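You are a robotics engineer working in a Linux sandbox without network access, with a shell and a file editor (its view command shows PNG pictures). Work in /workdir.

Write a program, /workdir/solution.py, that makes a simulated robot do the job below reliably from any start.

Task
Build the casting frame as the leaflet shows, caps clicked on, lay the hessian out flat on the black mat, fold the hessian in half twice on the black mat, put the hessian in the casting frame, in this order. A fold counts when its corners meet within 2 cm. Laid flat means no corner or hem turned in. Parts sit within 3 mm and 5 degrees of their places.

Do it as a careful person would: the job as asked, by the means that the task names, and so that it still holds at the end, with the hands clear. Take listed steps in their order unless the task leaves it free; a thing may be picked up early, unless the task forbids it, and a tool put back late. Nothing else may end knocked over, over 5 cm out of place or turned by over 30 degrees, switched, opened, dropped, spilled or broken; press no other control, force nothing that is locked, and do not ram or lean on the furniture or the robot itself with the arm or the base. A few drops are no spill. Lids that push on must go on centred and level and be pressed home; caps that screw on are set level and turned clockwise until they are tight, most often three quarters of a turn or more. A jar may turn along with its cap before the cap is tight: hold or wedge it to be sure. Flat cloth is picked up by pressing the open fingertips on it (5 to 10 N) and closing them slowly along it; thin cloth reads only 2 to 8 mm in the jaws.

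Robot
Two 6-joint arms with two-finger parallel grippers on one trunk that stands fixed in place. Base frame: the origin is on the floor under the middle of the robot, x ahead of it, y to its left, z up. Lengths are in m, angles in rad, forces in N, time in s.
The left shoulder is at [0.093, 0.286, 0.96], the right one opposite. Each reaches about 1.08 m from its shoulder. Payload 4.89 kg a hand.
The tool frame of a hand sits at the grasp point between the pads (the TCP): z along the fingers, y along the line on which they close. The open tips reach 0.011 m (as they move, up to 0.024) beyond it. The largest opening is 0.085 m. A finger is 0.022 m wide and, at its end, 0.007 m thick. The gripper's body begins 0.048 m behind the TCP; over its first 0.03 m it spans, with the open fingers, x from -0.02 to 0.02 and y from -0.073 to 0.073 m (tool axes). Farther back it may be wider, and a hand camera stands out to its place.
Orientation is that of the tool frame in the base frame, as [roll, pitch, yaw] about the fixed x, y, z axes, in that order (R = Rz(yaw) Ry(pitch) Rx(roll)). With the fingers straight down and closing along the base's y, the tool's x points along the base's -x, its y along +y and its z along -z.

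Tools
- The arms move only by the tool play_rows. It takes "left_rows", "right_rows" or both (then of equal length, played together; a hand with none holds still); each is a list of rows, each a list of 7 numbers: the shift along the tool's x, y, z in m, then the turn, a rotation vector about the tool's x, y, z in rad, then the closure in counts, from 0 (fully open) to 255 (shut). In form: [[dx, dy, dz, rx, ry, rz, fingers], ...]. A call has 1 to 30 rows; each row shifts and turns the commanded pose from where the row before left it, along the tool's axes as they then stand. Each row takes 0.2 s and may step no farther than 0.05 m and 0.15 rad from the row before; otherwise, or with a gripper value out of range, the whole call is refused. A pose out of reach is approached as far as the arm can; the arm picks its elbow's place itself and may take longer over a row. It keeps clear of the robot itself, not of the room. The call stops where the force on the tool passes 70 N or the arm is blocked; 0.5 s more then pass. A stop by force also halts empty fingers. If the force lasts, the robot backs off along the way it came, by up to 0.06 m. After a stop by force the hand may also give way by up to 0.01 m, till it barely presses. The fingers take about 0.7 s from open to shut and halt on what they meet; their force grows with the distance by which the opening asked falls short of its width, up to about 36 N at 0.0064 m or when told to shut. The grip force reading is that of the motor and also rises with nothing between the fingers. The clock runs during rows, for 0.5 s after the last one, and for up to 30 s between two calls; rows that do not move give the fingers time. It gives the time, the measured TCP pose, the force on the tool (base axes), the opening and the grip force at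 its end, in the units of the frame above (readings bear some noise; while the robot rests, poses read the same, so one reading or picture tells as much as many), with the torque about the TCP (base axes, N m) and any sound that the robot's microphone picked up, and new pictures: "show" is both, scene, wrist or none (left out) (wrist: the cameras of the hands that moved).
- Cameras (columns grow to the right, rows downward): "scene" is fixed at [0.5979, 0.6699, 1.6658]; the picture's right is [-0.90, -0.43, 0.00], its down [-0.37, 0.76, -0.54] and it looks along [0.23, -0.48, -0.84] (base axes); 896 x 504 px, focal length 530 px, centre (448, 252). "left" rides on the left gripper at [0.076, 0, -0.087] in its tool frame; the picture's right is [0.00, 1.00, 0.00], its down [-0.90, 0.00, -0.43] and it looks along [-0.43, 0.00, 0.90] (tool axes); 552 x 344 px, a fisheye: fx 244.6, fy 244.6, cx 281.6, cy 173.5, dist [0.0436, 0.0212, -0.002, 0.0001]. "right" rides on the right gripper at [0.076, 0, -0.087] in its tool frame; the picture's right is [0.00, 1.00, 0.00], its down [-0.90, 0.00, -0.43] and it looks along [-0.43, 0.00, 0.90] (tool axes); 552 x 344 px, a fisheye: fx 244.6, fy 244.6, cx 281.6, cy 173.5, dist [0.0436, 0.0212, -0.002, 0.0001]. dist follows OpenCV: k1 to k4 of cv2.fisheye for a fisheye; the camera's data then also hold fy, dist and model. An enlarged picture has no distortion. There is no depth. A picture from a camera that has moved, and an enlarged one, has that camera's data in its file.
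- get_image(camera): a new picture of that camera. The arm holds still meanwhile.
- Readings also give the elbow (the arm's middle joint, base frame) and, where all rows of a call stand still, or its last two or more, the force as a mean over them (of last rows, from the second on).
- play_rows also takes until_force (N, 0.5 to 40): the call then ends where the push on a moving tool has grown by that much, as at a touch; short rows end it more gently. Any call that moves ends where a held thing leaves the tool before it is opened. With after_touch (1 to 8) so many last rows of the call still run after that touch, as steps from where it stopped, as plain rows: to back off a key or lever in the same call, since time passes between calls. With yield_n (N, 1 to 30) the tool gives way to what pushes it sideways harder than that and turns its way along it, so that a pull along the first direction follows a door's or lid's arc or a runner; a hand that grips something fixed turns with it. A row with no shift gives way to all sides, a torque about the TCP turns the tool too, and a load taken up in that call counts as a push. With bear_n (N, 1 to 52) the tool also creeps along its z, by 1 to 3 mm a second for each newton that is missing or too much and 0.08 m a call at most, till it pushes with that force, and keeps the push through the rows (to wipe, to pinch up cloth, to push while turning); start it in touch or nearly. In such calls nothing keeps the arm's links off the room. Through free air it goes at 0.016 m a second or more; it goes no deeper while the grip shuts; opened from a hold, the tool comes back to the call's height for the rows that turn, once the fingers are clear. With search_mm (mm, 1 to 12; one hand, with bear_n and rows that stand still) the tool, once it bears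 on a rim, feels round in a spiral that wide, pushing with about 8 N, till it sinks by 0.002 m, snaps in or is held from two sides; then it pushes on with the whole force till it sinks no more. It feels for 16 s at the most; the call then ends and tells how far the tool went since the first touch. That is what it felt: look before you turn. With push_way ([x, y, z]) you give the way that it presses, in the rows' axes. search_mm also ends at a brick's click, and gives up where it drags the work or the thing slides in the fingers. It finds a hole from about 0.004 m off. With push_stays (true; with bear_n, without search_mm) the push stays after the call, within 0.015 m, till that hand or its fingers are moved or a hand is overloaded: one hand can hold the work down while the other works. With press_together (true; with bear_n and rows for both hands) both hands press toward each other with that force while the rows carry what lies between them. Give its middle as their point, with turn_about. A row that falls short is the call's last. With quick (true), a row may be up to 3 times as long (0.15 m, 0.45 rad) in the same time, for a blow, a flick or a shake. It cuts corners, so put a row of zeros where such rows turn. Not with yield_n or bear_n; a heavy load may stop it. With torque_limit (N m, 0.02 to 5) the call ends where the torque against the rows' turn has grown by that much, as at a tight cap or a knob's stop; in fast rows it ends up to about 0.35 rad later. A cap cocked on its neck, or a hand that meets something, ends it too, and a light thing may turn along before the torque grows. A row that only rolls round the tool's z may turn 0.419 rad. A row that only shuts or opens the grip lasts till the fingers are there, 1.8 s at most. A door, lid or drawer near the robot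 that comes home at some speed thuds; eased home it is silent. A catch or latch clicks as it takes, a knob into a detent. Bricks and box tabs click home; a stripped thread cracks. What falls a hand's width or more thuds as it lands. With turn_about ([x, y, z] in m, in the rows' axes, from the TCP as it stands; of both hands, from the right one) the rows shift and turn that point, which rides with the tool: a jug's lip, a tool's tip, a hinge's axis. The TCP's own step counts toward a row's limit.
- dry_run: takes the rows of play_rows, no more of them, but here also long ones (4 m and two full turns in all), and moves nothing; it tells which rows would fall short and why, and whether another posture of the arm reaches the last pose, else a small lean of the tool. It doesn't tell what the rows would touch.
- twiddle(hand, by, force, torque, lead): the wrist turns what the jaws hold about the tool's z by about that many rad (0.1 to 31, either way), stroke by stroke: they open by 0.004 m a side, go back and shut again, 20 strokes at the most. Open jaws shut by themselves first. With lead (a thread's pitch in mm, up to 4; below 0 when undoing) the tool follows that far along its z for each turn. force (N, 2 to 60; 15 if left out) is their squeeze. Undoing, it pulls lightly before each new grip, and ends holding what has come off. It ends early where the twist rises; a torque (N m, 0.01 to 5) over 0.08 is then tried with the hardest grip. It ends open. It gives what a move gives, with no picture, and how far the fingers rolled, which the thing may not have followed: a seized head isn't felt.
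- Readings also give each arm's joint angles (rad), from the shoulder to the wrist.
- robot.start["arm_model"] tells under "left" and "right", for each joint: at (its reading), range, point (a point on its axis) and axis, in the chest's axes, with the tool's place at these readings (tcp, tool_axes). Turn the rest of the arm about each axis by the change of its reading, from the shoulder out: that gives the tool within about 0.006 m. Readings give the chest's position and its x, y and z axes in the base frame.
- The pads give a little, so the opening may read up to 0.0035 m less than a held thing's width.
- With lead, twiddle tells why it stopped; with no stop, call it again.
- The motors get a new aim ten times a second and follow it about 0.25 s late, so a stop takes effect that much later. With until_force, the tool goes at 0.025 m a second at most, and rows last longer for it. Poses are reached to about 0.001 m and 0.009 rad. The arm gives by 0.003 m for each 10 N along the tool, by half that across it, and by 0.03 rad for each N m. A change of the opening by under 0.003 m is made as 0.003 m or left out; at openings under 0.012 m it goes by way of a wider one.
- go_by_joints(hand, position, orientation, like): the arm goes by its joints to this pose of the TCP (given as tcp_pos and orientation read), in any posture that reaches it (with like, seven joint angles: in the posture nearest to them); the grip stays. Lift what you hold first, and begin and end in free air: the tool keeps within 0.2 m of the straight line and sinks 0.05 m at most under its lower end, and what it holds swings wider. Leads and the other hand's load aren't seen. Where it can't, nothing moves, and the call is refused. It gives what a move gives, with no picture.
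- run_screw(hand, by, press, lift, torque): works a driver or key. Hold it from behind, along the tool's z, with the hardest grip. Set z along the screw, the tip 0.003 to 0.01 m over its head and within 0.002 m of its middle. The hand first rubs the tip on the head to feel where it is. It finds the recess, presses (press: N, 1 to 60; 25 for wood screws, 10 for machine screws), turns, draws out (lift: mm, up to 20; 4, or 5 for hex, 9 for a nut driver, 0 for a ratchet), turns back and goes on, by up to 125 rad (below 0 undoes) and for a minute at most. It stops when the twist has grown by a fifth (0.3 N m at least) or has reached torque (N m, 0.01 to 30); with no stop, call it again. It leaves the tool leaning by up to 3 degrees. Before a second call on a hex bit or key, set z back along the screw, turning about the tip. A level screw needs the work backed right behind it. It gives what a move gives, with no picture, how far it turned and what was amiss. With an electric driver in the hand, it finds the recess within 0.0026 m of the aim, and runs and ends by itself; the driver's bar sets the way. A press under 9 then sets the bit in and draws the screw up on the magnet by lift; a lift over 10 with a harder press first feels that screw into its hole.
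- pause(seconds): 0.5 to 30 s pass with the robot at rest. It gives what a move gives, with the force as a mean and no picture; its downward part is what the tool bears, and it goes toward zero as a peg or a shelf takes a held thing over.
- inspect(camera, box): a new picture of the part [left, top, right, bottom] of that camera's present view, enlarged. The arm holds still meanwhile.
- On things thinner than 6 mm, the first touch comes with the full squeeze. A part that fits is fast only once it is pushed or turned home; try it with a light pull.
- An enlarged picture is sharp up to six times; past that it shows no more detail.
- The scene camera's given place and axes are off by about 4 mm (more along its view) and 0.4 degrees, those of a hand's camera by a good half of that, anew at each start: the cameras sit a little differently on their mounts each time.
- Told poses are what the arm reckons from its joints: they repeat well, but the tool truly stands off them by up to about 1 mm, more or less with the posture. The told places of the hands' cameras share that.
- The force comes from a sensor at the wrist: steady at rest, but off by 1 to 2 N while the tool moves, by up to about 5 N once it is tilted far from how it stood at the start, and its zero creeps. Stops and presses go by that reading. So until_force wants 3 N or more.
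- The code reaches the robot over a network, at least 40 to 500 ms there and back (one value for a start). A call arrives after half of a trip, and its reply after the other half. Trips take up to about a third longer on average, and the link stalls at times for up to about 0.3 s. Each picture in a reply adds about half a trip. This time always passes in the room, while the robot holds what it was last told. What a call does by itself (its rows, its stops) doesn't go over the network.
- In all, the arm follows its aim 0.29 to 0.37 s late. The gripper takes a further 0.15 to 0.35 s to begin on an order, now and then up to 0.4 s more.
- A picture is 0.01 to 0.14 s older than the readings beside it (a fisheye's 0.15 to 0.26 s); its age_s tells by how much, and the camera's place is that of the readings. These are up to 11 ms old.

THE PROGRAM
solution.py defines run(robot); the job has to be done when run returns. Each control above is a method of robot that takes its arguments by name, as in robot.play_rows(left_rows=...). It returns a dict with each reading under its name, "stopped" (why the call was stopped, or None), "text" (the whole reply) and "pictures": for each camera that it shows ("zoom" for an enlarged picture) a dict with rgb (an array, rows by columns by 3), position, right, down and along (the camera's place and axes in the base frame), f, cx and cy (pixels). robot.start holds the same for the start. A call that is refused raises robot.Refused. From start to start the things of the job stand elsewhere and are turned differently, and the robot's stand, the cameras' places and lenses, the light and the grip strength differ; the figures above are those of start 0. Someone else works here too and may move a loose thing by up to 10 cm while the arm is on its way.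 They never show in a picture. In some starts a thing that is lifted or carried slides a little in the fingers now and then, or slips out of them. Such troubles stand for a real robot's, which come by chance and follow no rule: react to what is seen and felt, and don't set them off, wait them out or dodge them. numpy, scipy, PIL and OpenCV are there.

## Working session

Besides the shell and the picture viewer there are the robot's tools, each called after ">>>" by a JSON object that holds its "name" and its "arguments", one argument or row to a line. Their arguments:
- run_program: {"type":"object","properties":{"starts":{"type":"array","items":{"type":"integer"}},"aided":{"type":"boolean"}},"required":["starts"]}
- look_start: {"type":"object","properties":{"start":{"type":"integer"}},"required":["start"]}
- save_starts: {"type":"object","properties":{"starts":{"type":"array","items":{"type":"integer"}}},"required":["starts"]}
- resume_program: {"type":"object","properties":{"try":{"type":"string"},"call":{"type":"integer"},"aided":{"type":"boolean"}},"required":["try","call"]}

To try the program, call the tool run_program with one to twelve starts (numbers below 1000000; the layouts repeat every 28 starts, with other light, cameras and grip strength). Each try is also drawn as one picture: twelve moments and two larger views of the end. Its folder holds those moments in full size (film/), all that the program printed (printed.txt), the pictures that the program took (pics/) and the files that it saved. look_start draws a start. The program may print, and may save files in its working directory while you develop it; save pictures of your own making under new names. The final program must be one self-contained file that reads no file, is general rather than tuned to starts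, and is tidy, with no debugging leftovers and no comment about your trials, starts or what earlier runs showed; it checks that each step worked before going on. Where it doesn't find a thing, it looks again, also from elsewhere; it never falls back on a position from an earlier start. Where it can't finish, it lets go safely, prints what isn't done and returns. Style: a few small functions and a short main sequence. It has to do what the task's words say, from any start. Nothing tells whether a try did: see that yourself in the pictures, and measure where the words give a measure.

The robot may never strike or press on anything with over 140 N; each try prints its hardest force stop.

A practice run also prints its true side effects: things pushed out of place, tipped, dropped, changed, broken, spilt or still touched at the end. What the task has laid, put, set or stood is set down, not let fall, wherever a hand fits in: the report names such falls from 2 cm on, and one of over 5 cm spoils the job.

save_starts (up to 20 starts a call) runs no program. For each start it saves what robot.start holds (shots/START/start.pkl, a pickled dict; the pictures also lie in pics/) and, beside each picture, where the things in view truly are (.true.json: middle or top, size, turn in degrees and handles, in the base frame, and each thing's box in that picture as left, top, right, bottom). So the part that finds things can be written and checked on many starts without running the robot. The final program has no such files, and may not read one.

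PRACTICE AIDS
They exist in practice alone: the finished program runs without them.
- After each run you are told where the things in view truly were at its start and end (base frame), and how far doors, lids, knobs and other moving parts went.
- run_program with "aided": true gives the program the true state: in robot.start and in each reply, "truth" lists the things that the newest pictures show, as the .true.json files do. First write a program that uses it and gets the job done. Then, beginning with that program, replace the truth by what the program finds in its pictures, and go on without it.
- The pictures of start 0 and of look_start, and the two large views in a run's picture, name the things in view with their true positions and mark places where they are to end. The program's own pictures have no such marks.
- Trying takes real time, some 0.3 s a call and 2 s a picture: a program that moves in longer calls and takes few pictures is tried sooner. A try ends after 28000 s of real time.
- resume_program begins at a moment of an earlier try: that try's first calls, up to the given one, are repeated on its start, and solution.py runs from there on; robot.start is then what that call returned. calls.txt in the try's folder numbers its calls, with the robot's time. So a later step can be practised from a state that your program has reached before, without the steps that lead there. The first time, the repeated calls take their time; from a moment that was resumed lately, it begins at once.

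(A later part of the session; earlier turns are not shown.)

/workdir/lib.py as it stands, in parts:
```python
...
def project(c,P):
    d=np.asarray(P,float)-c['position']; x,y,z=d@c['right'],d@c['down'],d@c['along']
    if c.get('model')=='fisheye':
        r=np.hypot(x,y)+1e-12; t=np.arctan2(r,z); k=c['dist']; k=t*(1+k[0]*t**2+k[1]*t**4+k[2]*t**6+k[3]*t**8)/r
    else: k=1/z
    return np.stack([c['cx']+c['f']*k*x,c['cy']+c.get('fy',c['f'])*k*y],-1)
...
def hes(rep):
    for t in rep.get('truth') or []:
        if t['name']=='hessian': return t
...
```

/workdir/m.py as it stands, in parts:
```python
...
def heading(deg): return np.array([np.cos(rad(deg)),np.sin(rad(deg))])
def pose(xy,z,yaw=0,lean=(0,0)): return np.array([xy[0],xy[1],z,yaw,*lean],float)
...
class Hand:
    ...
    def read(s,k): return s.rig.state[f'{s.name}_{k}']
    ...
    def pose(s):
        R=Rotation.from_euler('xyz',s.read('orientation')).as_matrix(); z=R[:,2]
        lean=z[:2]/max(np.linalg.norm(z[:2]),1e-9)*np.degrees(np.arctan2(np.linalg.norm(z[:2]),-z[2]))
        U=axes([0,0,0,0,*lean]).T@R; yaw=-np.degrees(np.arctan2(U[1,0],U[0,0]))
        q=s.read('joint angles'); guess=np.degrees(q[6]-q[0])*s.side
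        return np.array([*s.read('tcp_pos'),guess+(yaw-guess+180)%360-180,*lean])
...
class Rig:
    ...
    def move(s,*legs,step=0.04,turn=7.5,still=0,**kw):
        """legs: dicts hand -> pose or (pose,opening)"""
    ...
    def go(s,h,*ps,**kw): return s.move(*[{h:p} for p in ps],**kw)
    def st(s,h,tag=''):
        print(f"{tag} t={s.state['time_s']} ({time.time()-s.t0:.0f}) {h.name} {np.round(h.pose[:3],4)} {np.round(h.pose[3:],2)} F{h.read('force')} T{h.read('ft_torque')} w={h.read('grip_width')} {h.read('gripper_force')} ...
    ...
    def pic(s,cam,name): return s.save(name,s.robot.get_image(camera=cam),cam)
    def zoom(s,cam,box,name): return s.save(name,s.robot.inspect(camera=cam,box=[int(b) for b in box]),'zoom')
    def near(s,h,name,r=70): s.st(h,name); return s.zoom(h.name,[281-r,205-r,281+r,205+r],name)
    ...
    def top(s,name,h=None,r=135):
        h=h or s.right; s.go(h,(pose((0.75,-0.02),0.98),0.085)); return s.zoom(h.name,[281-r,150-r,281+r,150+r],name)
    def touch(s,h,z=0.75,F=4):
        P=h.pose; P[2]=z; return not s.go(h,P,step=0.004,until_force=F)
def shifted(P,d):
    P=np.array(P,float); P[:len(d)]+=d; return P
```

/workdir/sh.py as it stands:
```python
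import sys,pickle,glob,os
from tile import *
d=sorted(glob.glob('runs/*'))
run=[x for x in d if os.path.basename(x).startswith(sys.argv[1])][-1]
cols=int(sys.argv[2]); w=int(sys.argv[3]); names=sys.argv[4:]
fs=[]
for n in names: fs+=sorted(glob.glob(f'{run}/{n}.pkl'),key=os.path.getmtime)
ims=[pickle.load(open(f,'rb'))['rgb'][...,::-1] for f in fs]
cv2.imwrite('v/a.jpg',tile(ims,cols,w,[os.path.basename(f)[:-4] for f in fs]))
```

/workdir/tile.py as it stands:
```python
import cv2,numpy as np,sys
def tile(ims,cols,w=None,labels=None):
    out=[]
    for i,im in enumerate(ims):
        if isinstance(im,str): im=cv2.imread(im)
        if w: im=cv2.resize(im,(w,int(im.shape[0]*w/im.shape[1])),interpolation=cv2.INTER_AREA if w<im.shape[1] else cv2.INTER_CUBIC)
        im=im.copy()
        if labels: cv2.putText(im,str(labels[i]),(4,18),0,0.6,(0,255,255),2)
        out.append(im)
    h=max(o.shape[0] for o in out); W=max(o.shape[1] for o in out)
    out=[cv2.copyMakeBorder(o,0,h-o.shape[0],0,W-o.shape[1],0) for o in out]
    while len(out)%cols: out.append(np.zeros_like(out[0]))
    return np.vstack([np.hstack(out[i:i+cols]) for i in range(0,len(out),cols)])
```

View /workdir/v/a.jpg

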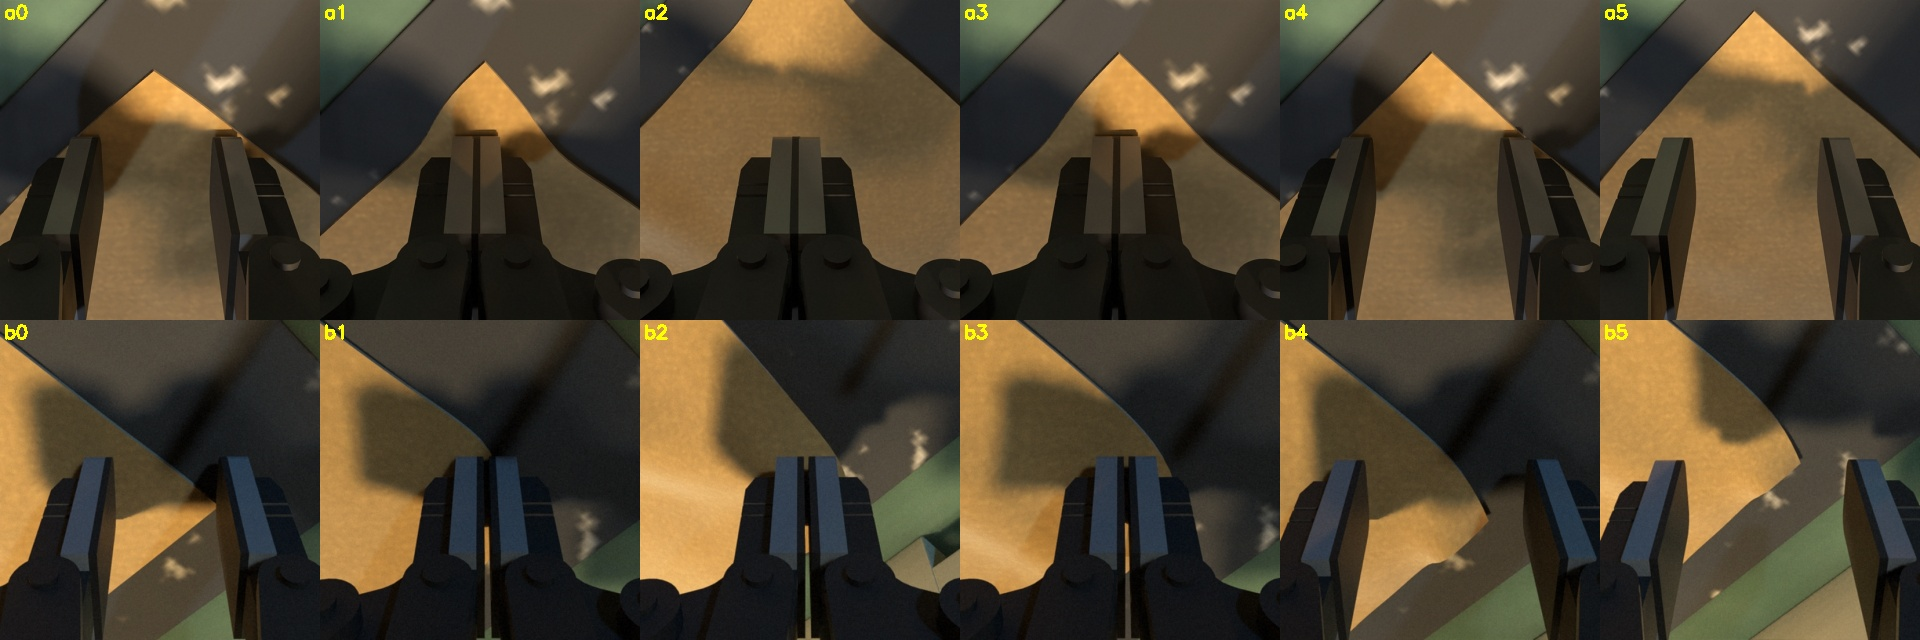

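```bash
cd /workdir; cat > solution.py <<'E'
import sys,os,time; sys.path.insert(0,'/workdir')
from m import *
def run(robot):
    g=Rig(robot); L,R=g.left,g.right
    g.go(R,(pose((0.62,-0.11),0.80,0,(25,0)),0.085)); g.zoom('right',[181,80,381,280],'a0')
    g.go(R,pose((0.62,0.0),0.80,0,(25,0))); g.zoom('right',[181,80,381,280],'a1')
    g.go(R,pose((0.62,0.09),0.80,0,(25,0))); g.zoom('right',[181,80,381,280],'a2')
    g.go(R,pose((0.7,-0.1),0.85,0))
    # hold with the right, stroke with the left
    g.go(R,(pose((0.80,-0.08),0.80,60),0),pose((0.80,-0.08),0.775,60)); g.touch(R); g.go(R,(None,0),still=3,bear_n=12,push_stays=True); g.st(R,'hold')
    g.go(L,(pose((0.70,0.08),0.85,-45),0),pose((0.70,0.08),0.775,-45)); g.touch(L); g.near(L,'b0')
    P=L.pose
    g.go(L,shifted(P,(-0.03,0.025)),step=0.005,bear_n=3); g.near(L,'b1')
    g.go(L,shifted(L.pose,(-0.03,0.025)),step=0.005,bear_n=3); g.near(L,'b2')
    g.go(L,shifted(L.pose,(0,0,0.04))); g.near(L,'b3')
    g.go(L,pose((0.65,0.35),0.95,0)); g.go(R,shifted(R.pose,(0,0,0.05))); g.top('c')
E
```

```text
(no output)
```

>>> {"name": "resume_program", "arguments": {
  "try": "007_start10",
  "call": 23,
  "aided": true
}}

```text
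start 10: the program ran to its end; ended at 90 s after 23 calls; force stops 1, the hardest at 70 N; side effects: none; picture: runs/011_start10/film.png
truly, at the start (base frame, m): long fence middle [0.953, 0.342, 0.758], turned -88.0 degrees; short fence middle [0.98, 0.02, 0.758], turned -90.0 degrees; long fence middle [1.017, 0.282, 0.758], turned -96.0 degrees; short fence middle [1.03, 0.02, 0.758], turned -90.0 degrees; pin cap middle [0.634, 0.468, 0.749], turned 38.0 degrees; pin cap middle [0.753, 0.497, 0.749], turned 8.0 degrees; pin cap middle [0.811, 0.475, 0.749], turned 1.0 degrees; pin cap middle [0.893, 0.449, 0.749], turned -10.0 degrees; hessian middle [0.782, -0.016, 0.759], its own corners [[0.764, 0.093, 0.743], [0.796, -0.004, 0.743], [0.867, -0.114, 0.743], [0.679, -0.031, 0.743]], 35% lying open; black mat top [0.785, -0.015, 0.742], turned -90.0 degrees; casting frame top [0.77, 0.305, 0.761], turned -90.0 degrees; red peg middle [0.79, -0.26, 0.748], turned -95.0 degrees; yellow peg middle [0.85, -0.26, 0.748], turned -86.0 degrees
truly, at the end (base frame, m): long fence middle [0.953, 0.342, 0.758], turned -88.0 degrees; short fence middle [0.98, 0.02, 0.758], turned -90.0 degrees; long fence middle [1.017, 0.282, 0.758], turned -96.0 degrees; short fence middle [1.03, 0.02, 0.758], turned -90.0 degrees; pin cap middle [0.634, 0.468, 0.749], turned 38.0 degrees; pin cap middle [0.753, 0.497, 0.749], turned 8.0 degrees; pin cap middle [0.811, 0.475, 0.749], turned 1.0 degrees; pin cap middle [0.893, 0.449, 0.749], turned -10.0 degrees; hessian middle [0.751, 0.04, 0.752], its own corners [[0.848, 0.145, 0.743], [0.87, -0.06, 0.743], [0.645, -0.015, 0.743], [0.681, 0.096, 0.743]], 56% lying open; black mat top [0.785, -0.015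, 0.742], turned -90.0 degrees; casting frame top [0.77, 0.305, 0.761], turned -90.0 degrees; red peg middle [0.79, -0.26, 0.748], turned -95.0 degrees; yellow peg middle [0.85, -0.26, 0.748], turned -86.0 degrees; blue tin middle [1.03, -0.17, 0.757], turned -90.0 degrees
     a0 [[0.914, 0.129, 0.743], [0.926, -0.126, 0.743], [0.654, -0.135, 0.751], [0.663, 0.098, 0.743]] 0.96 0.759 [0.255 0.272 0.233 0.253]
     a1 [[0.914, 0.129, 0.743], [0.926, -0.126, 0.743], [0.654, -0.135, 0.751], [0.663, 0.098, 0.743]] 0.96 0.759 [0.255 0.272 0.233 0.253]
     a2 [[0.914, 0.129, 0.743], [0.926, -0.126, 0.743], [0.654, -0.135, 0.751], [0.663, 0.098, 0.743]] 0.96 0.759 [0.255 0.272 0.233 0.253]
hold t=73.8 (11) right [ 0.7999 -0.0789  0.7665] [60.02 -0.06  0.3 ] F[-3.1, -1.5, 12.1] T[-0.03, 0.15, 0.01] w=0.0 31.1
b0 t=78.1 (19) left [0.6993 0.08   0.7667] [-45.24  -0.02   0.15] F[0.8, -0.2, 0.7] T[0.05, 0.09, 0.05] w=0.0 30.7
     b0 [[0.914, 0.129, 0.743], [0.926, -0.126, 0.743], [0.654, -0.135, 0.75], [0.662, 0.096, 0.743]] 0.96 0.76 [0.255 0.272 0.231 0.254]
b1 t=80.6 (25) left [0.6702 0.1044 0.7667] [-45.18   0.19  -0.06] F[2.1, -2.3, 2.5] T[0.1, 0.03, 0.01] w=0.0 30.6
     b1 [[0.896, 0.128, 0.743], [0.921, -0.116, 0.743], [0.654, -0.115, 0.753], [0.643, 0.112, 0.743]] 0.93 0.756 [0.245 0.267 0.227 0.254]
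b2 t=83.1 (31) left [0.6418 0.1257 0.7669] [-45.12   0.87  -0.59] F[11.2, -12.9, 1.9] T[-0.08, -0.2, 0.1] w=0.0 30.4
     b2 [[0.862, 0.129, 0.743], [0.91, -0.103, 0.743], [0.652, -0.087, 0.75], [0.625, 0.131, 0.743]] 0.81 0.759 [0.237 0.259 0.22  0.237]
b3 t=84.5 (35) left [0.6417 0.1258 0.8048] [-45.01   0.66  -0.79] F[9.4, -11.8, -2.9] T[-0.19, -0.2, 0.12] w=0.0 30.5
     b3 [[0.856, 0.13, 0.743], [0.909, -0.099, 0.743], [0.652, -0.08, 0.745], [0.62, 0.134, 0.774]] 0.79 0.791 [0.235 0.258 0.218 0.238]
   STOP stopped in row 4 (right hand): the force on the tool passed its limit at 70 N (the readings are from after the stop); the commanded pose is now the measured one
     c [[0.848, 0.145, 0.743], [0.87, -0.06, 0.743], [0.645, -0.015, 0.743], [0.681, 0.096, 0.743]] 0.56 0.794 [0.206 0.229 0.117 0.174]
```

```bash
cd /workdir; python3 sh.py 011 4 480 'a?' 'b?' c
```

```text
(no output)
```

View /workdir/v/a.jpg

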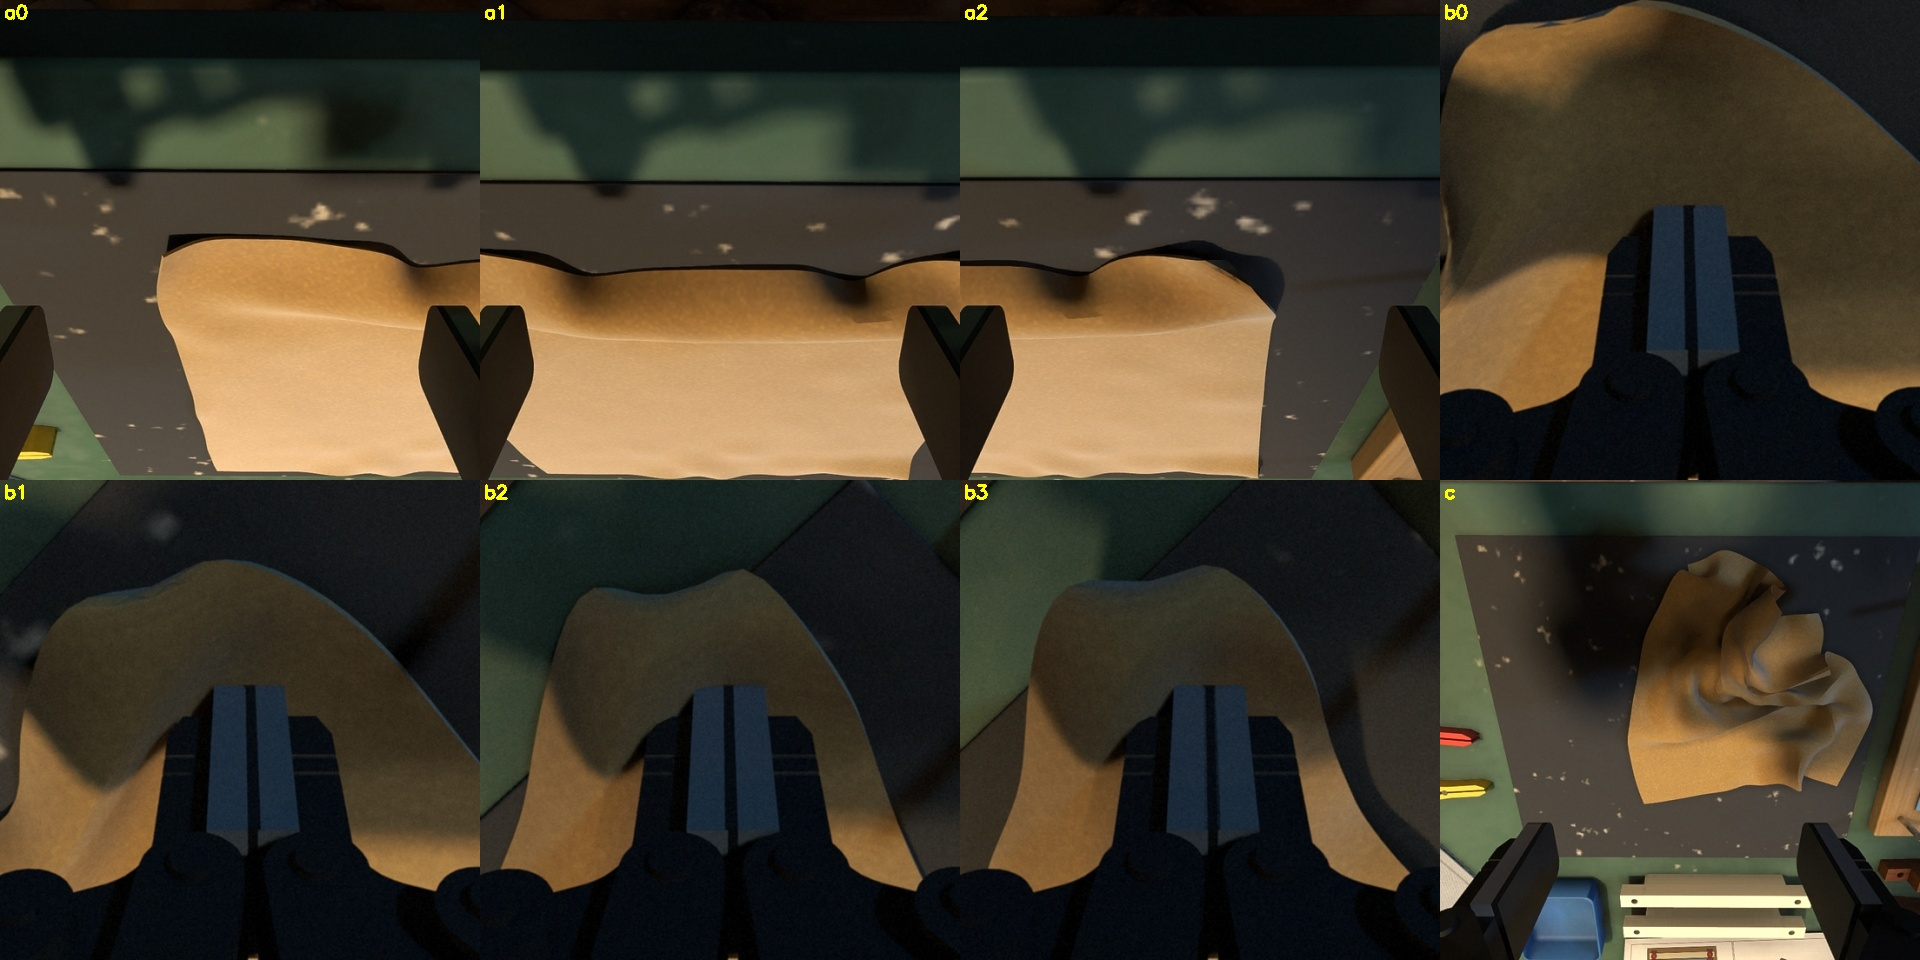

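```bash
cd /workdir; cat > t_pinch.py <<'E'
from m import *
def truth(g,h):
    return hes(g.robot.get_image(camera=h.name))
def trial(g,h,k,c,az,yaw,din,dout,tag,keep=True,F=6):
    u=heading(az); w=din+dout; p=c+u*(din-w/2)
    g.go(h,(pose(p,0.83,yaw),w),pose(p,0.773,yaw)); g.touch(h); t=g.state['time_s']
    g.go(h,(shifted(h.pose,u*w/2*keep),0),jaw=0.003,still=2,bear_n=F); t=g.state['time_s']-t
    def rel(n):
        r=g.robot.inspect(camera=h.name,box=[211,135,351,275]); pickle.dump(dict(r['pictures']['zoom']),open(tag+n+'.pkl','wb'))
        T=hes(r); C=np.array(T['own_corners']); d=C[k]-h.pose[:3]
        print(tag,n,'along %.0f across %.0f z %.0f'%(1e3*d[:2]@u,1e3*d[:2]@[-u[1],u[0]],1e3*d[2]),'w',h.read('grip_width'),T['lies_open'],T['top_z'],np.round(np.linalg.norm(C-np.roll(C,-1,0),axis=1),3),'t %.1f'%t)
    rel('0'); q=h.pose[:2]
    g.go(h,pose(q+u*0.01,0.82,yaw),step=0.015); rel('1')
    g.go(h,pose(c-u*0.006,0.772,yaw),step=0.008); rel('2')
    g.go(h,(pose(c-u*0.012,0.774,yaw),0.03),jaw=0.006,still=2);g.go(h,pose(c-u*0.012,0.80,yaw)); rel('3')
E
cat > solution.py <<'E'
import sys,os,time; sys.path.insert(0,'/workdir')
from t_pinch import *
def run(robot):
    g=Rig(robot); L,R=g.left,g.right
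    trial(g,R,1,np.array([0.926,-0.126]),135,45,0.014,0.008,'a')
    g.go(R,pose((0.7,-0.3),0.9,60))
    trial(g,L,0,np.array([0.914,0.129]),-135,-45,0.014,0.008,'b')
    g.go(L,pose((0.7,0.3),0.9,-45))
    trial(g,R,2,np.array([0.657,-0.137]),45,135,0.008,0.012,'c')
E
```

```text
(no output)
```

>>> {"name": "resume_program", "arguments": {
  "try": "007_start10",
  "call": 23,
  "aided": true
}}

```text
start 10: the program ran to its end; ended at 112 s after 35 calls; force stops 0; side effects: none; picture: runs/012_start10/film.png
truly, at the start (base frame, m): long fence middle [0.953, 0.342, 0.758], turned -88.0 degrees; short fence middle [0.98, 0.02, 0.758], turned -90.0 degrees; long fence middle [1.017, 0.282, 0.758], turned -96.0 degrees; short fence middle [1.03, 0.02, 0.758], turned -90.0 degrees; pin cap middle [0.634, 0.468, 0.749], turned 38.0 degrees; pin cap middle [0.753, 0.497, 0.749], turned 8.0 degrees; pin cap middle [0.811, 0.475, 0.749], turned 1.0 degrees; pin cap middle [0.893, 0.449, 0.749], turned -10.0 degrees; hessian middle [0.782, -0.016, 0.759], its own corners [[0.764, 0.093, 0.743], [0.796, -0.004, 0.743], [0.867, -0.114, 0.743], [0.679, -0.031, 0.743]], 35% lying open; black mat top [0.785, -0.015, 0.742], turned -90.0 degrees; casting frame top [0.77, 0.305, 0.761], turned -90.0 degrees; red peg middle [0.79, -0.26, 0.748], turned -95.0 degrees; yellow peg middle [0.85, -0.26, 0.748], turned -86.0 degrees
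truly, at the end (base frame, m): long fence middle [0.953, 0.342, 0.758], turned -88.0 degrees; short fence middle [0.98, 0.02, 0.758], turned -90.0 degrees; long fence middle [1.017, 0.282, 0.758], turned -96.0 degrees; short fence middle [1.03, 0.02, 0.758], turned -90.0 degrees; pin cap middle [0.634, 0.468, 0.749], turned 38.0 degrees; pin cap middle [0.753, 0.497, 0.749], turned 8.0 degrees; pin cap middle [0.811, 0.475, 0.749], turned 1.0 degrees; pin cap middle [0.893, 0.449, 0.749], turned -10.0 degrees; hessian middle [0.787, -0.008, 0.744], its own corners [[0.917, 0.127, 0.743], [0.925, -0.125, 0.743], [0.653, -0.136, 0.745], [0.663, 0.098, 0.743]], 96% lying open; black mat top [0.785, -0.015, 0.742], turned -90.0 degrees; casting frame top [0.77, 0.305, 0.761], turned -90.0 degrees; red peg middle [0.79, -0.26, 0.748], turned -95.0 degrees; yellow peg middle [0.85, -0.26, 0.748], turned -86.0 degrees; blue tin middle [1.03, -0.17, 0.757], turned -90.0 degrees
a 0 along -7 across 0 z -25 w 0.0 0.96 0.759 [0.252 0.269 0.233 0.253] t 3.4
a 1 along -22 across 1 z -73 w 0.0 0.96 0.759 [0.254 0.271 0.233 0.253] t 3.4
a 2 along 6 across 0 z -29 w 0.0 0.96 0.759 [0.254 0.271 0.233 0.253] t 3.4
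a 3 along 13 across 0 z -57 w 0.03 0.96 0.759 [0.254 0.271 0.233 0.253] t 3.4
b 0 along -11 across 4 z -23 w 0.0 0.96 0.759 [0.25  0.271 0.233 0.254] t 2.7
b 1 along -25 across 4 z -74 w 0.0 0.96 0.759 [0.252 0.271 0.233 0.256] t 2.7
b 2 along 6 across 4 z -29 w 0.0 0.96 0.759 [0.252 0.271 0.233 0.256] t 2.7
b 3 along 12 across 4 z -57 w 0.03 0.96 0.759 [0.252 0.271 0.233 0.256] t 2.7
c 0 along -6 across 3 z -25 w 0.0 0.96 0.759 [0.252 0.269 0.232 0.256] t 2.5
c 1 along -19 across 4 z -73 w 0.0 0.96 0.759 [0.252 0.272 0.234 0.256] t 2.5
c 2 along 4 across 4 z -27 w 0.0 0.96 0.759 [0.252 0.272 0.234 0.256] t 2.5
c 3 along 10 across 4 z -55 w 0.03 0.96 0.759 [0.252 0.272 0.234 0.256] t 2.5
```

```bash
cd /workdir; python3 sh.py 012 6 320 'a?' 'b?' 'c?'
```

```text
(no output)
```

View /workdir/v/a.jpg

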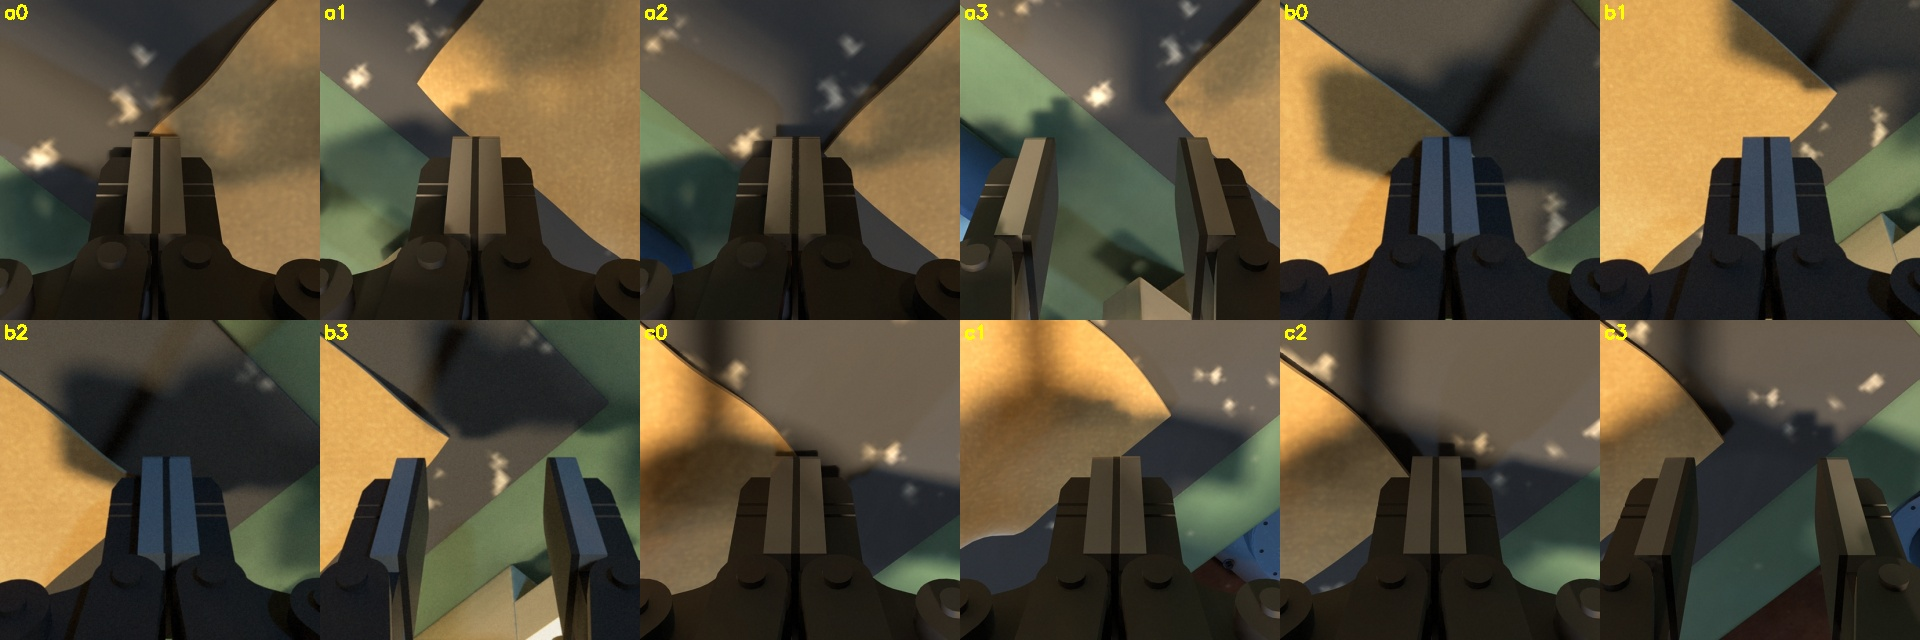

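```bash
cd /workdir; cat > t_lay.py <<'E'
from m import *
def pinch(g,h,c,az,yaw,din=0.029,dout=0.004,F=6):
    u=heading(az); w=din+dout; p=np.array(c)+u*(din-w/2)
    g.go(h,(pose(p,0.83,yaw),w),pose(p,0.773,yaw)); g.touch(h); t=g.state['time_s']
    g.go(h,(None,0),jaw=0.003,still=2,bear_n=F); g.st(h,'pinch %.1f'%(g.state['time_s']-t))
def W(g,x,z,w,lean=0,yc=-0.015,yl=-135,yr=-45,side=0,op=None):
    return {g.left:(pose((x,yc+w/2),z,yl,(lean,-side)),op),g.right:(pose((x,yc-w/2),z,yr,(lean,side)),op)}
def clear_and_look(g,name):
    L,R=g.left,g.right
    g.move({L:shifted(L.pose,(0,0,0.06)),R:shifted(R.pose,(0,0,0.06))},{L:pose((0.62,0.3),0.95,L.pose[3]),R:pose((0.68,-0.14),0.95,0)})
    g.top(name)
E
cat > solution.py <<'E'
import sys,os,time; sys.path.insert(0,'/workdir')
from t_lay import *
def run(robot):
    g=Rig(robot); L,R=g.left,g.right
    pinch(g,R,(0.867,-0.114),168,78); g.go(R,shifted(R.pose,(0,0,0.01)))
    g.go(L,pose((0.65,0.1),0.95,-45))
    pinch(g,L,(0.679,-0.031),-3,-93)
    g.move({L:pose((0.72,0.02),0.92,-100),R:pose((0.83,-0.15),0.92,50)},W(g,0.85,1.08,0.20,20),step=0.025)
    g.move(W(g,0.85,1.08,0.26,20),step=0.003,until_force=3); g.st(L);g.st(R); w=L.pose[1]-R.pose[1]-0.004; print(w); g.pic('right','a0')
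    g.move(W(g,0.94,1.06,w,30),step=0.015,still=5); g.pic('right','a1')
    g.move(W(g,0.94,1.03,w,30),W(g,0.88,0.985,w,25),W(g,0.80,0.90,w,10),W(g,0.72,0.83,w,0),W(g,0.66,0.80,w,0),step=0.014)
    g.pic('right','a2')
    g.move(W(g,0.66,0.79,w,0)); 
    g.move(W(g,0.66,0.79,w,0,op=0.05),still=3); g.near(L,'a3');g.near(R,'a4')
    clear_and_look(g,'a5')
E
```

```text
(no output)
```

>>> {"name": "run_program", "arguments": {
  "starts": [10],
  "aided": true
}}

```text
start 10: the program ran to its end; ended at 49 s after 23 calls; force stops 0; side effects: none; picture: runs/013_start10/film.png
truly, at the start (base frame, m): long fence middle [0.953, 0.342, 0.758], turned -88.0 degrees; short fence middle [0.98, 0.02, 0.758], turned -90.0 degrees; long fence middle [1.017, 0.282, 0.758], turned -96.0 degrees; short fence middle [1.03, 0.02, 0.758], turned -90.0 degrees; pin cap middle [0.634, 0.468, 0.749], turned 38.0 degrees; pin cap middle [0.753, 0.497, 0.749], turned 8.0 degrees; pin cap middle [0.811, 0.475, 0.749], turned 1.0 degrees; pin cap middle [0.893, 0.449, 0.749], turned -10.0 degrees; hessian middle [0.782, -0.016, 0.759], its own corners [[0.764, 0.093, 0.743], [0.796, -0.004, 0.743], [0.867, -0.114, 0.743], [0.679, -0.031, 0.743]], 35% lying open; black mat top [0.785, -0.015, 0.742], turned -90.0 degrees; casting frame top [0.77, 0.305, 0.761], turned -90.0 degrees; red peg middle [0.79, -0.26, 0.748], turned -95.0 degrees; yellow peg middle [0.85, -0.26, 0.748], turned -86.0 degrees
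truly, at the end (base frame, m): long fence middle [0.953, 0.342, 0.758], turned -88.0 degrees; short fence middle [0.98, 0.02, 0.758], turned -90.0 degrees; long fence middle [1.017, 0.282, 0.758], turned -96.0 degrees; short fence middle [1.03, 0.02, 0.758], turned -90.0 degrees; pin cap middle [0.634, 0.468, 0.749], turned 38.0 degrees; pin cap middle [0.753, 0.497, 0.749], turned 8.0 degrees; pin cap middle [0.811, 0.475, 0.749], turned 1.0 degrees; pin cap middle [0.893, 0.449, 0.749], turned -10.0 degrees; hessian middle [0.766, -0.014, 0.743], its own corners [[0.905, 0.116, 0.743], [0.9, -0.136, 0.743], [0.627, -0.138, 0.743], [0.639, 0.102, 0.743]], 97% lying open; black mat top [0.785, -0.015, 0.742], turned -90.0 degrees; casting frame top [0.77, 0.305, 0.761], turned -90.0 degrees; red peg middle [0.79, -0.26, 0.748], turned -95.0 degrees; yellow peg middle [0.85, -0.26, 0.748], turned -86.0 degrees; blue tin middle [1.03, -0.17, 0.757], turned -90.0 degrees
pinch 3.9 t=8.7 (14) right [ 0.8544 -0.111   0.7668] [78.19 -0.26  0.05] F[-3.9, 0.8, 5.5] T[-0.03, 0.09, 0.0] w=0.0016 38.5
pinch 4.3 t=21.7 (46) left [ 0.6939 -0.0323  0.7669] [-92.91   0.47  -0.37] F[4.1, -0.3, 5.1] T[0.06, 0.0, 0.0] w=0.002 38.3
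 t=29.9 (71) left [0.8498 0.1002 1.079 ] [-135.33   19.78   -0.16] F[0.4, -3.1, -0.5] T[0.11, 0.07, 0.08] w=0.002 37.5
 t=29.9 (71) right [ 0.8497 -0.1307  1.0802] [-45.36  19.98   0.12] F[1.0, 2.4, -1.0] T[-0.03, 0.07, 0.0] w=0.0016 37.8
0.2269
     a0 [[0.86, 0.132, 0.818], [0.876, -0.112, 0.806], [0.856, -0.134, 1.069], [0.854, 0.097, 1.055]] 0.17 1.069 [0.245 0.265 0.231 0.24 ]
     a1 [[0.956, 0.135, 0.803], [0.98, -0.11, 0.789], [0.949, -0.131, 1.05], [0.949, 0.095, 1.037]] 0.18 1.05 [0.247 0.264 0.226 0.237]
     a2 [[0.905, 0.116, 0.743], [0.9, -0.136, 0.743], [0.663, -0.132, 0.788], [0.656, 0.094, 0.776]] 0.93 0.788 [0.252 0.241 0.226 0.252]
a3 t=44.8 (113) left [0.6603 0.0986 0.7904] [-135.08   -0.15   -0.02] F[0.0, 0.2, -0.2] T[-0.01, 0.01, 0.02] w=0.05 0.0
     a3 [[0.905, 0.116, 0.743], [0.9, -0.136, 0.743], [0.627, -0.138, 0.743], [0.639, 0.102, 0.743]] 0.97 0.752 [0.252 0.273 0.24  0.266]
a4 t=44.8 (114) right [ 0.6601 -0.1283  0.7894] [-45.13  -0.22   0.35] F[0.4, 0.2, 0.0] T[-0.01, 0.04, 0.01] w=0.0496 0.1
     a4 [[0.905, 0.116, 0.743], [0.9, -0.136, 0.743], [0.627, -0.138, 0.743], [0.639, 0.102, 0.743]] 0.97 0.752 [0.252 0.273 0.24  0.266]
     a5 [[0.905, 0.116, 0.743], [0.9, -0.136, 0.743], [0.627, -0.138, 0.743], [0.639, 0.102, 0.743]] 0.97 0.752 [0.252 0.273 0.24  0.266]
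```

```bash
cd /workdir; python3 sh.py 013 3 500 'a?'; cat runs/013*/calls.txt | tr '\n' ';'
```

```text
1 3.3 s play_rows;2 4.8 s play_rows;3 8.7 s play_rows;4 9.7 s play_rows;5 13.3 s play_rows;6 15.9 s play_rows;7 17.4 s play_rows;8 21.7 s play_rows;9 27.6 s play_rows;10 29.9 s play_rows;11 30.2 s get_image;12 33.5 s play_rows;13 33.6 s get_image;14 40.4 s play_rows;15 41.5 s play_rows;16 41.6 s get_image;17 42.6 s play_rows;18 44.8 s play_rows;19 44.9 s inspect;20 45.0 s inspect;21 47.6 s play_rows;22 49.2 s play_rows;23 49.3 s inspect;
```

View /workdir/v/a.jpg

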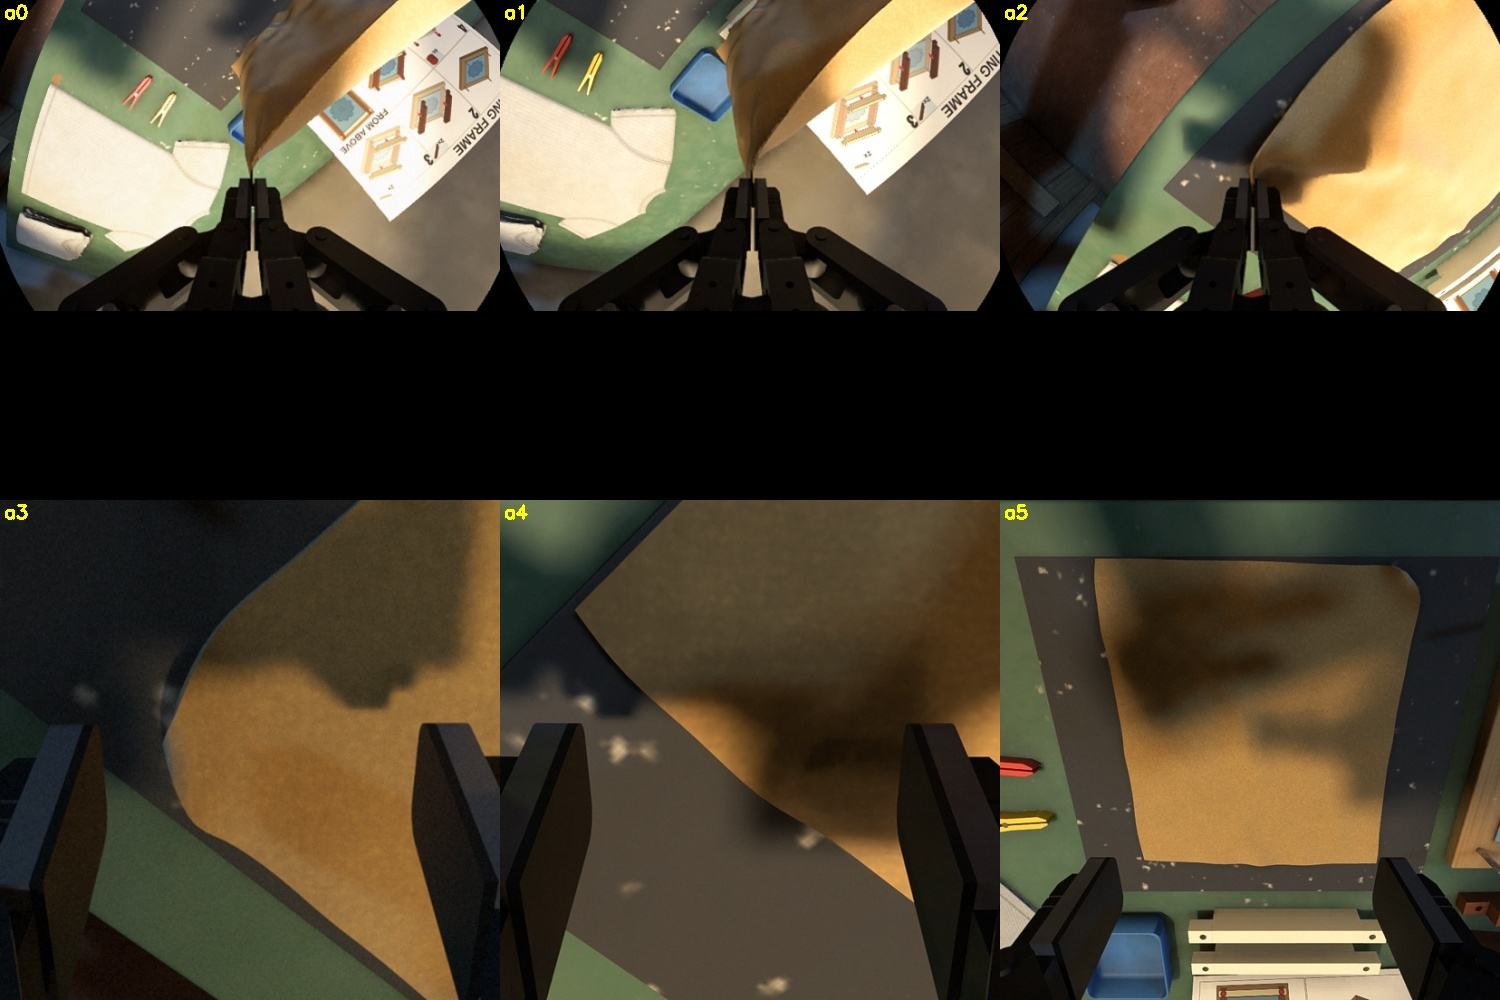

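```bash
cd /workdir; cat > solution.py <<'E'
import sys,os,time; sys.path.insert(0,'/workdir')
from t_lay import *
def run(robot):
    g=Rig(robot); L,R=g.left,g.right; w=0.2269
    g.move(W(g,0.675,0.80,w,-35),step=0.01); g.near(L,'a2')
    g.move(W(g,0.672,0.785,w,-35),step=0.01)
    g.move(W(g,0.672,0.785,w,-35,op=0.05),still=3); g.near(L,'a3');g.near(R,'a4')
    clear_and_look(g,'a5')
E
```

```text
(no output)
```

>>> {"name": "resume_program", "arguments": {
  "try": "013_start10",
  "call": 15,
  "aided": true
}}

```text
start 10: the program ran to its end; ended at 52 s after 9 calls; force stops 0; side effects: none; picture: runs/014_start10/film.png
truly, at the start (base frame, m): long fence middle [0.953, 0.342, 0.758], turned -88.0 degrees; short fence middle [0.98, 0.02, 0.758], turned -90.0 degrees; long fence middle [1.017, 0.282, 0.758], turned -96.0 degrees; short fence middle [1.03, 0.02, 0.758], turned -90.0 degrees; pin cap middle [0.634, 0.468, 0.749], turned 38.0 degrees; pin cap middle [0.753, 0.497, 0.749], turned 8.0 degrees; pin cap middle [0.811, 0.475, 0.749], turned 1.0 degrees; pin cap middle [0.893, 0.449, 0.749], turned -10.0 degrees; hessian middle [0.782, -0.016, 0.759], its own corners [[0.764, 0.093, 0.743], [0.796, -0.004, 0.743], [0.867, -0.114, 0.743], [0.679, -0.031, 0.743]], 35% lying open; black mat top [0.785, -0.015, 0.742], turned -90.0 degrees; casting frame top [0.77, 0.305, 0.761], turned -90.0 degrees; red peg middle [0.79, -0.26, 0.748], turned -95.0 degrees; yellow peg middle [0.85, -0.26, 0.748], turned -86.0 degrees
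truly, at the end (base frame, m): long fence middle [0.953, 0.342, 0.758], turned -88.0 degrees; short fence middle [0.98, 0.02, 0.758], turned -90.0 degrees; long fence middle [1.017, 0.282, 0.758], turned -96.0 degrees; short fence middle [1.03, 0.02, 0.758], turned -90.0 degrees; pin cap middle [0.634, 0.468, 0.749], turned 38.0 degrees; pin cap middle [0.753, 0.497, 0.749], turned 8.0 degrees; pin cap middle [0.811, 0.475, 0.749], turned 1.0 degrees; pin cap middle [0.893, 0.449, 0.749], turned -10.0 degrees; hessian middle [0.764, -0.015, 0.743], its own corners [[0.904, 0.115, 0.743], [0.897, -0.138, 0.743], [0.626, -0.138, 0.743], [0.636, 0.102, 0.743]], 97% lying open; black mat top [0.785, -0.015, 0.742], turned -90.0 degrees; casting frame top [0.77, 0.305, 0.761], turned -90.0 degrees; red peg middle [0.79, -0.26, 0.748], turned -95.0 degrees; yellow peg middle [0.85, -0.26, 0.748], turned -86.0 degrees; blue tin middle [1.03, -0.17, 0.757], turned -90.0 degrees
a2 t=43.4 (5) left [0.6746 0.0994 0.8005] [-134.73  -34.97   -0.14] F[0.7, 0.9, -0.8] T[-0.13, 0.11, 0.1] w=0.002 37.8
     a2 [[0.904, 0.115, 0.743], [0.897, -0.138, 0.743], [0.67, -0.132, 0.788], [0.658, 0.096, 0.783]] 0.92 0.799 [0.253 0.231 0.228 0.25 ]
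a3 t=46.9 (11) left [0.6716 0.0981 0.7847] [-135.08  -34.96   -0.26] F[1.0, 0.3, -0.6] T[-0.03, 0.14, 0.06] w=0.05 0.1
     a3 [[0.904, 0.115, 0.743], [0.897, -0.138, 0.743], [0.626, -0.138, 0.743], [0.636, 0.102, 0.743]] 0.97 0.751 [0.253 0.271 0.24  0.268]
a4 t=46.9 (12) right [ 0.6712 -0.129   0.7848] [-45.06 -35.17   0.  ] F[0.0, -0.3, 0.1] T[0.08, 0.0, -0.04] w=0.0496 0.0
     a4 [[0.904, 0.115, 0.743], [0.897, -0.138, 0.743], [0.626, -0.138, 0.743], [0.636, 0.102, 0.743]] 0.97 0.751 [0.253 0.271 0.24  0.268]
     a5 [[0.904, 0.115, 0.743], [0.897, -0.138, 0.743], [0.626, -0.138, 0.743], [0.636, 0.102, 0.743]] 0.97 0.751 [0.253 0.271 0.24  0.268]
```

```bash
cd /workdir; python3 sh.py 014 4 450 'a?'
```

```text
(no output)
```

View /workdir/v/a.jpg

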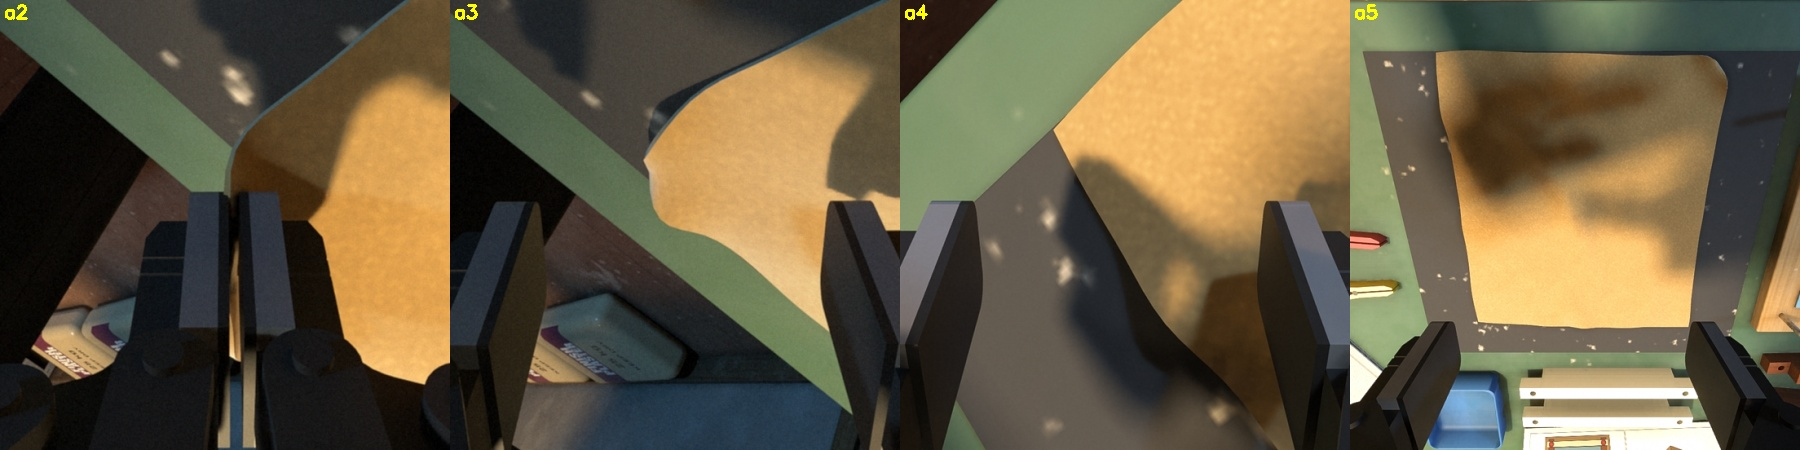

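```bash
cd /workdir; cat > solution.py <<'E'
import sys,os,time; sys.path.insert(0,'/workdir')
from t_lay import *
def look_at(g,h,P,name,r=30):
    c=g.robot.get_image(camera=h.name)['pictures'][h.name]; u,v=project(c,P); print(u,v)
    return g.zoom(h.name,[u-r,v-r,u+r,v+r],name)
def run(robot):
    g=Rig(robot); L,R=g.left,g.right
    g.go(R,pose((0.7,-0.25),0.95,0))
    g.go(L,(pose((0.60,0.14),0.9,-40),0.085),pose((0.585,0.15),0.775,-40,40*heading(-40))); look_at(g,L,(0.636,0.102,0.745),'a0',40)
    g.go(L,pose((0.60,0.14),0.85,-40))
    g.go(R,pose((0.66,-0.10),0.83,60),pose((0.585,0.0),0.785,60,35*heading(60))); 
    g.go(L,(pose((0.71,0.085),0.83,-90),0.04),pose((0.71,0.085),0.773,-90)); g.touch(L); g.go(L,(None,0),jaw=0.003,still=2,bear_n=6); g.st(L)
    look_at(g,R,(0.636,0.102,0.745),'a1',40)
    g.go(L,shifted(L.pose,(0,-0.01,0.07)),step=0.01,still=4); look_at(g,R,(0.65,0.102,0.78),'a2',60)
    g.go(L,shifted(L.pose,(0,0.015,-0.06)),step=0.01); g.go(L,(None,0.05),still=3); look_at(g,R,(0.636,0.102,0.745),'a3',40)
E
```

```text
(no output)
```

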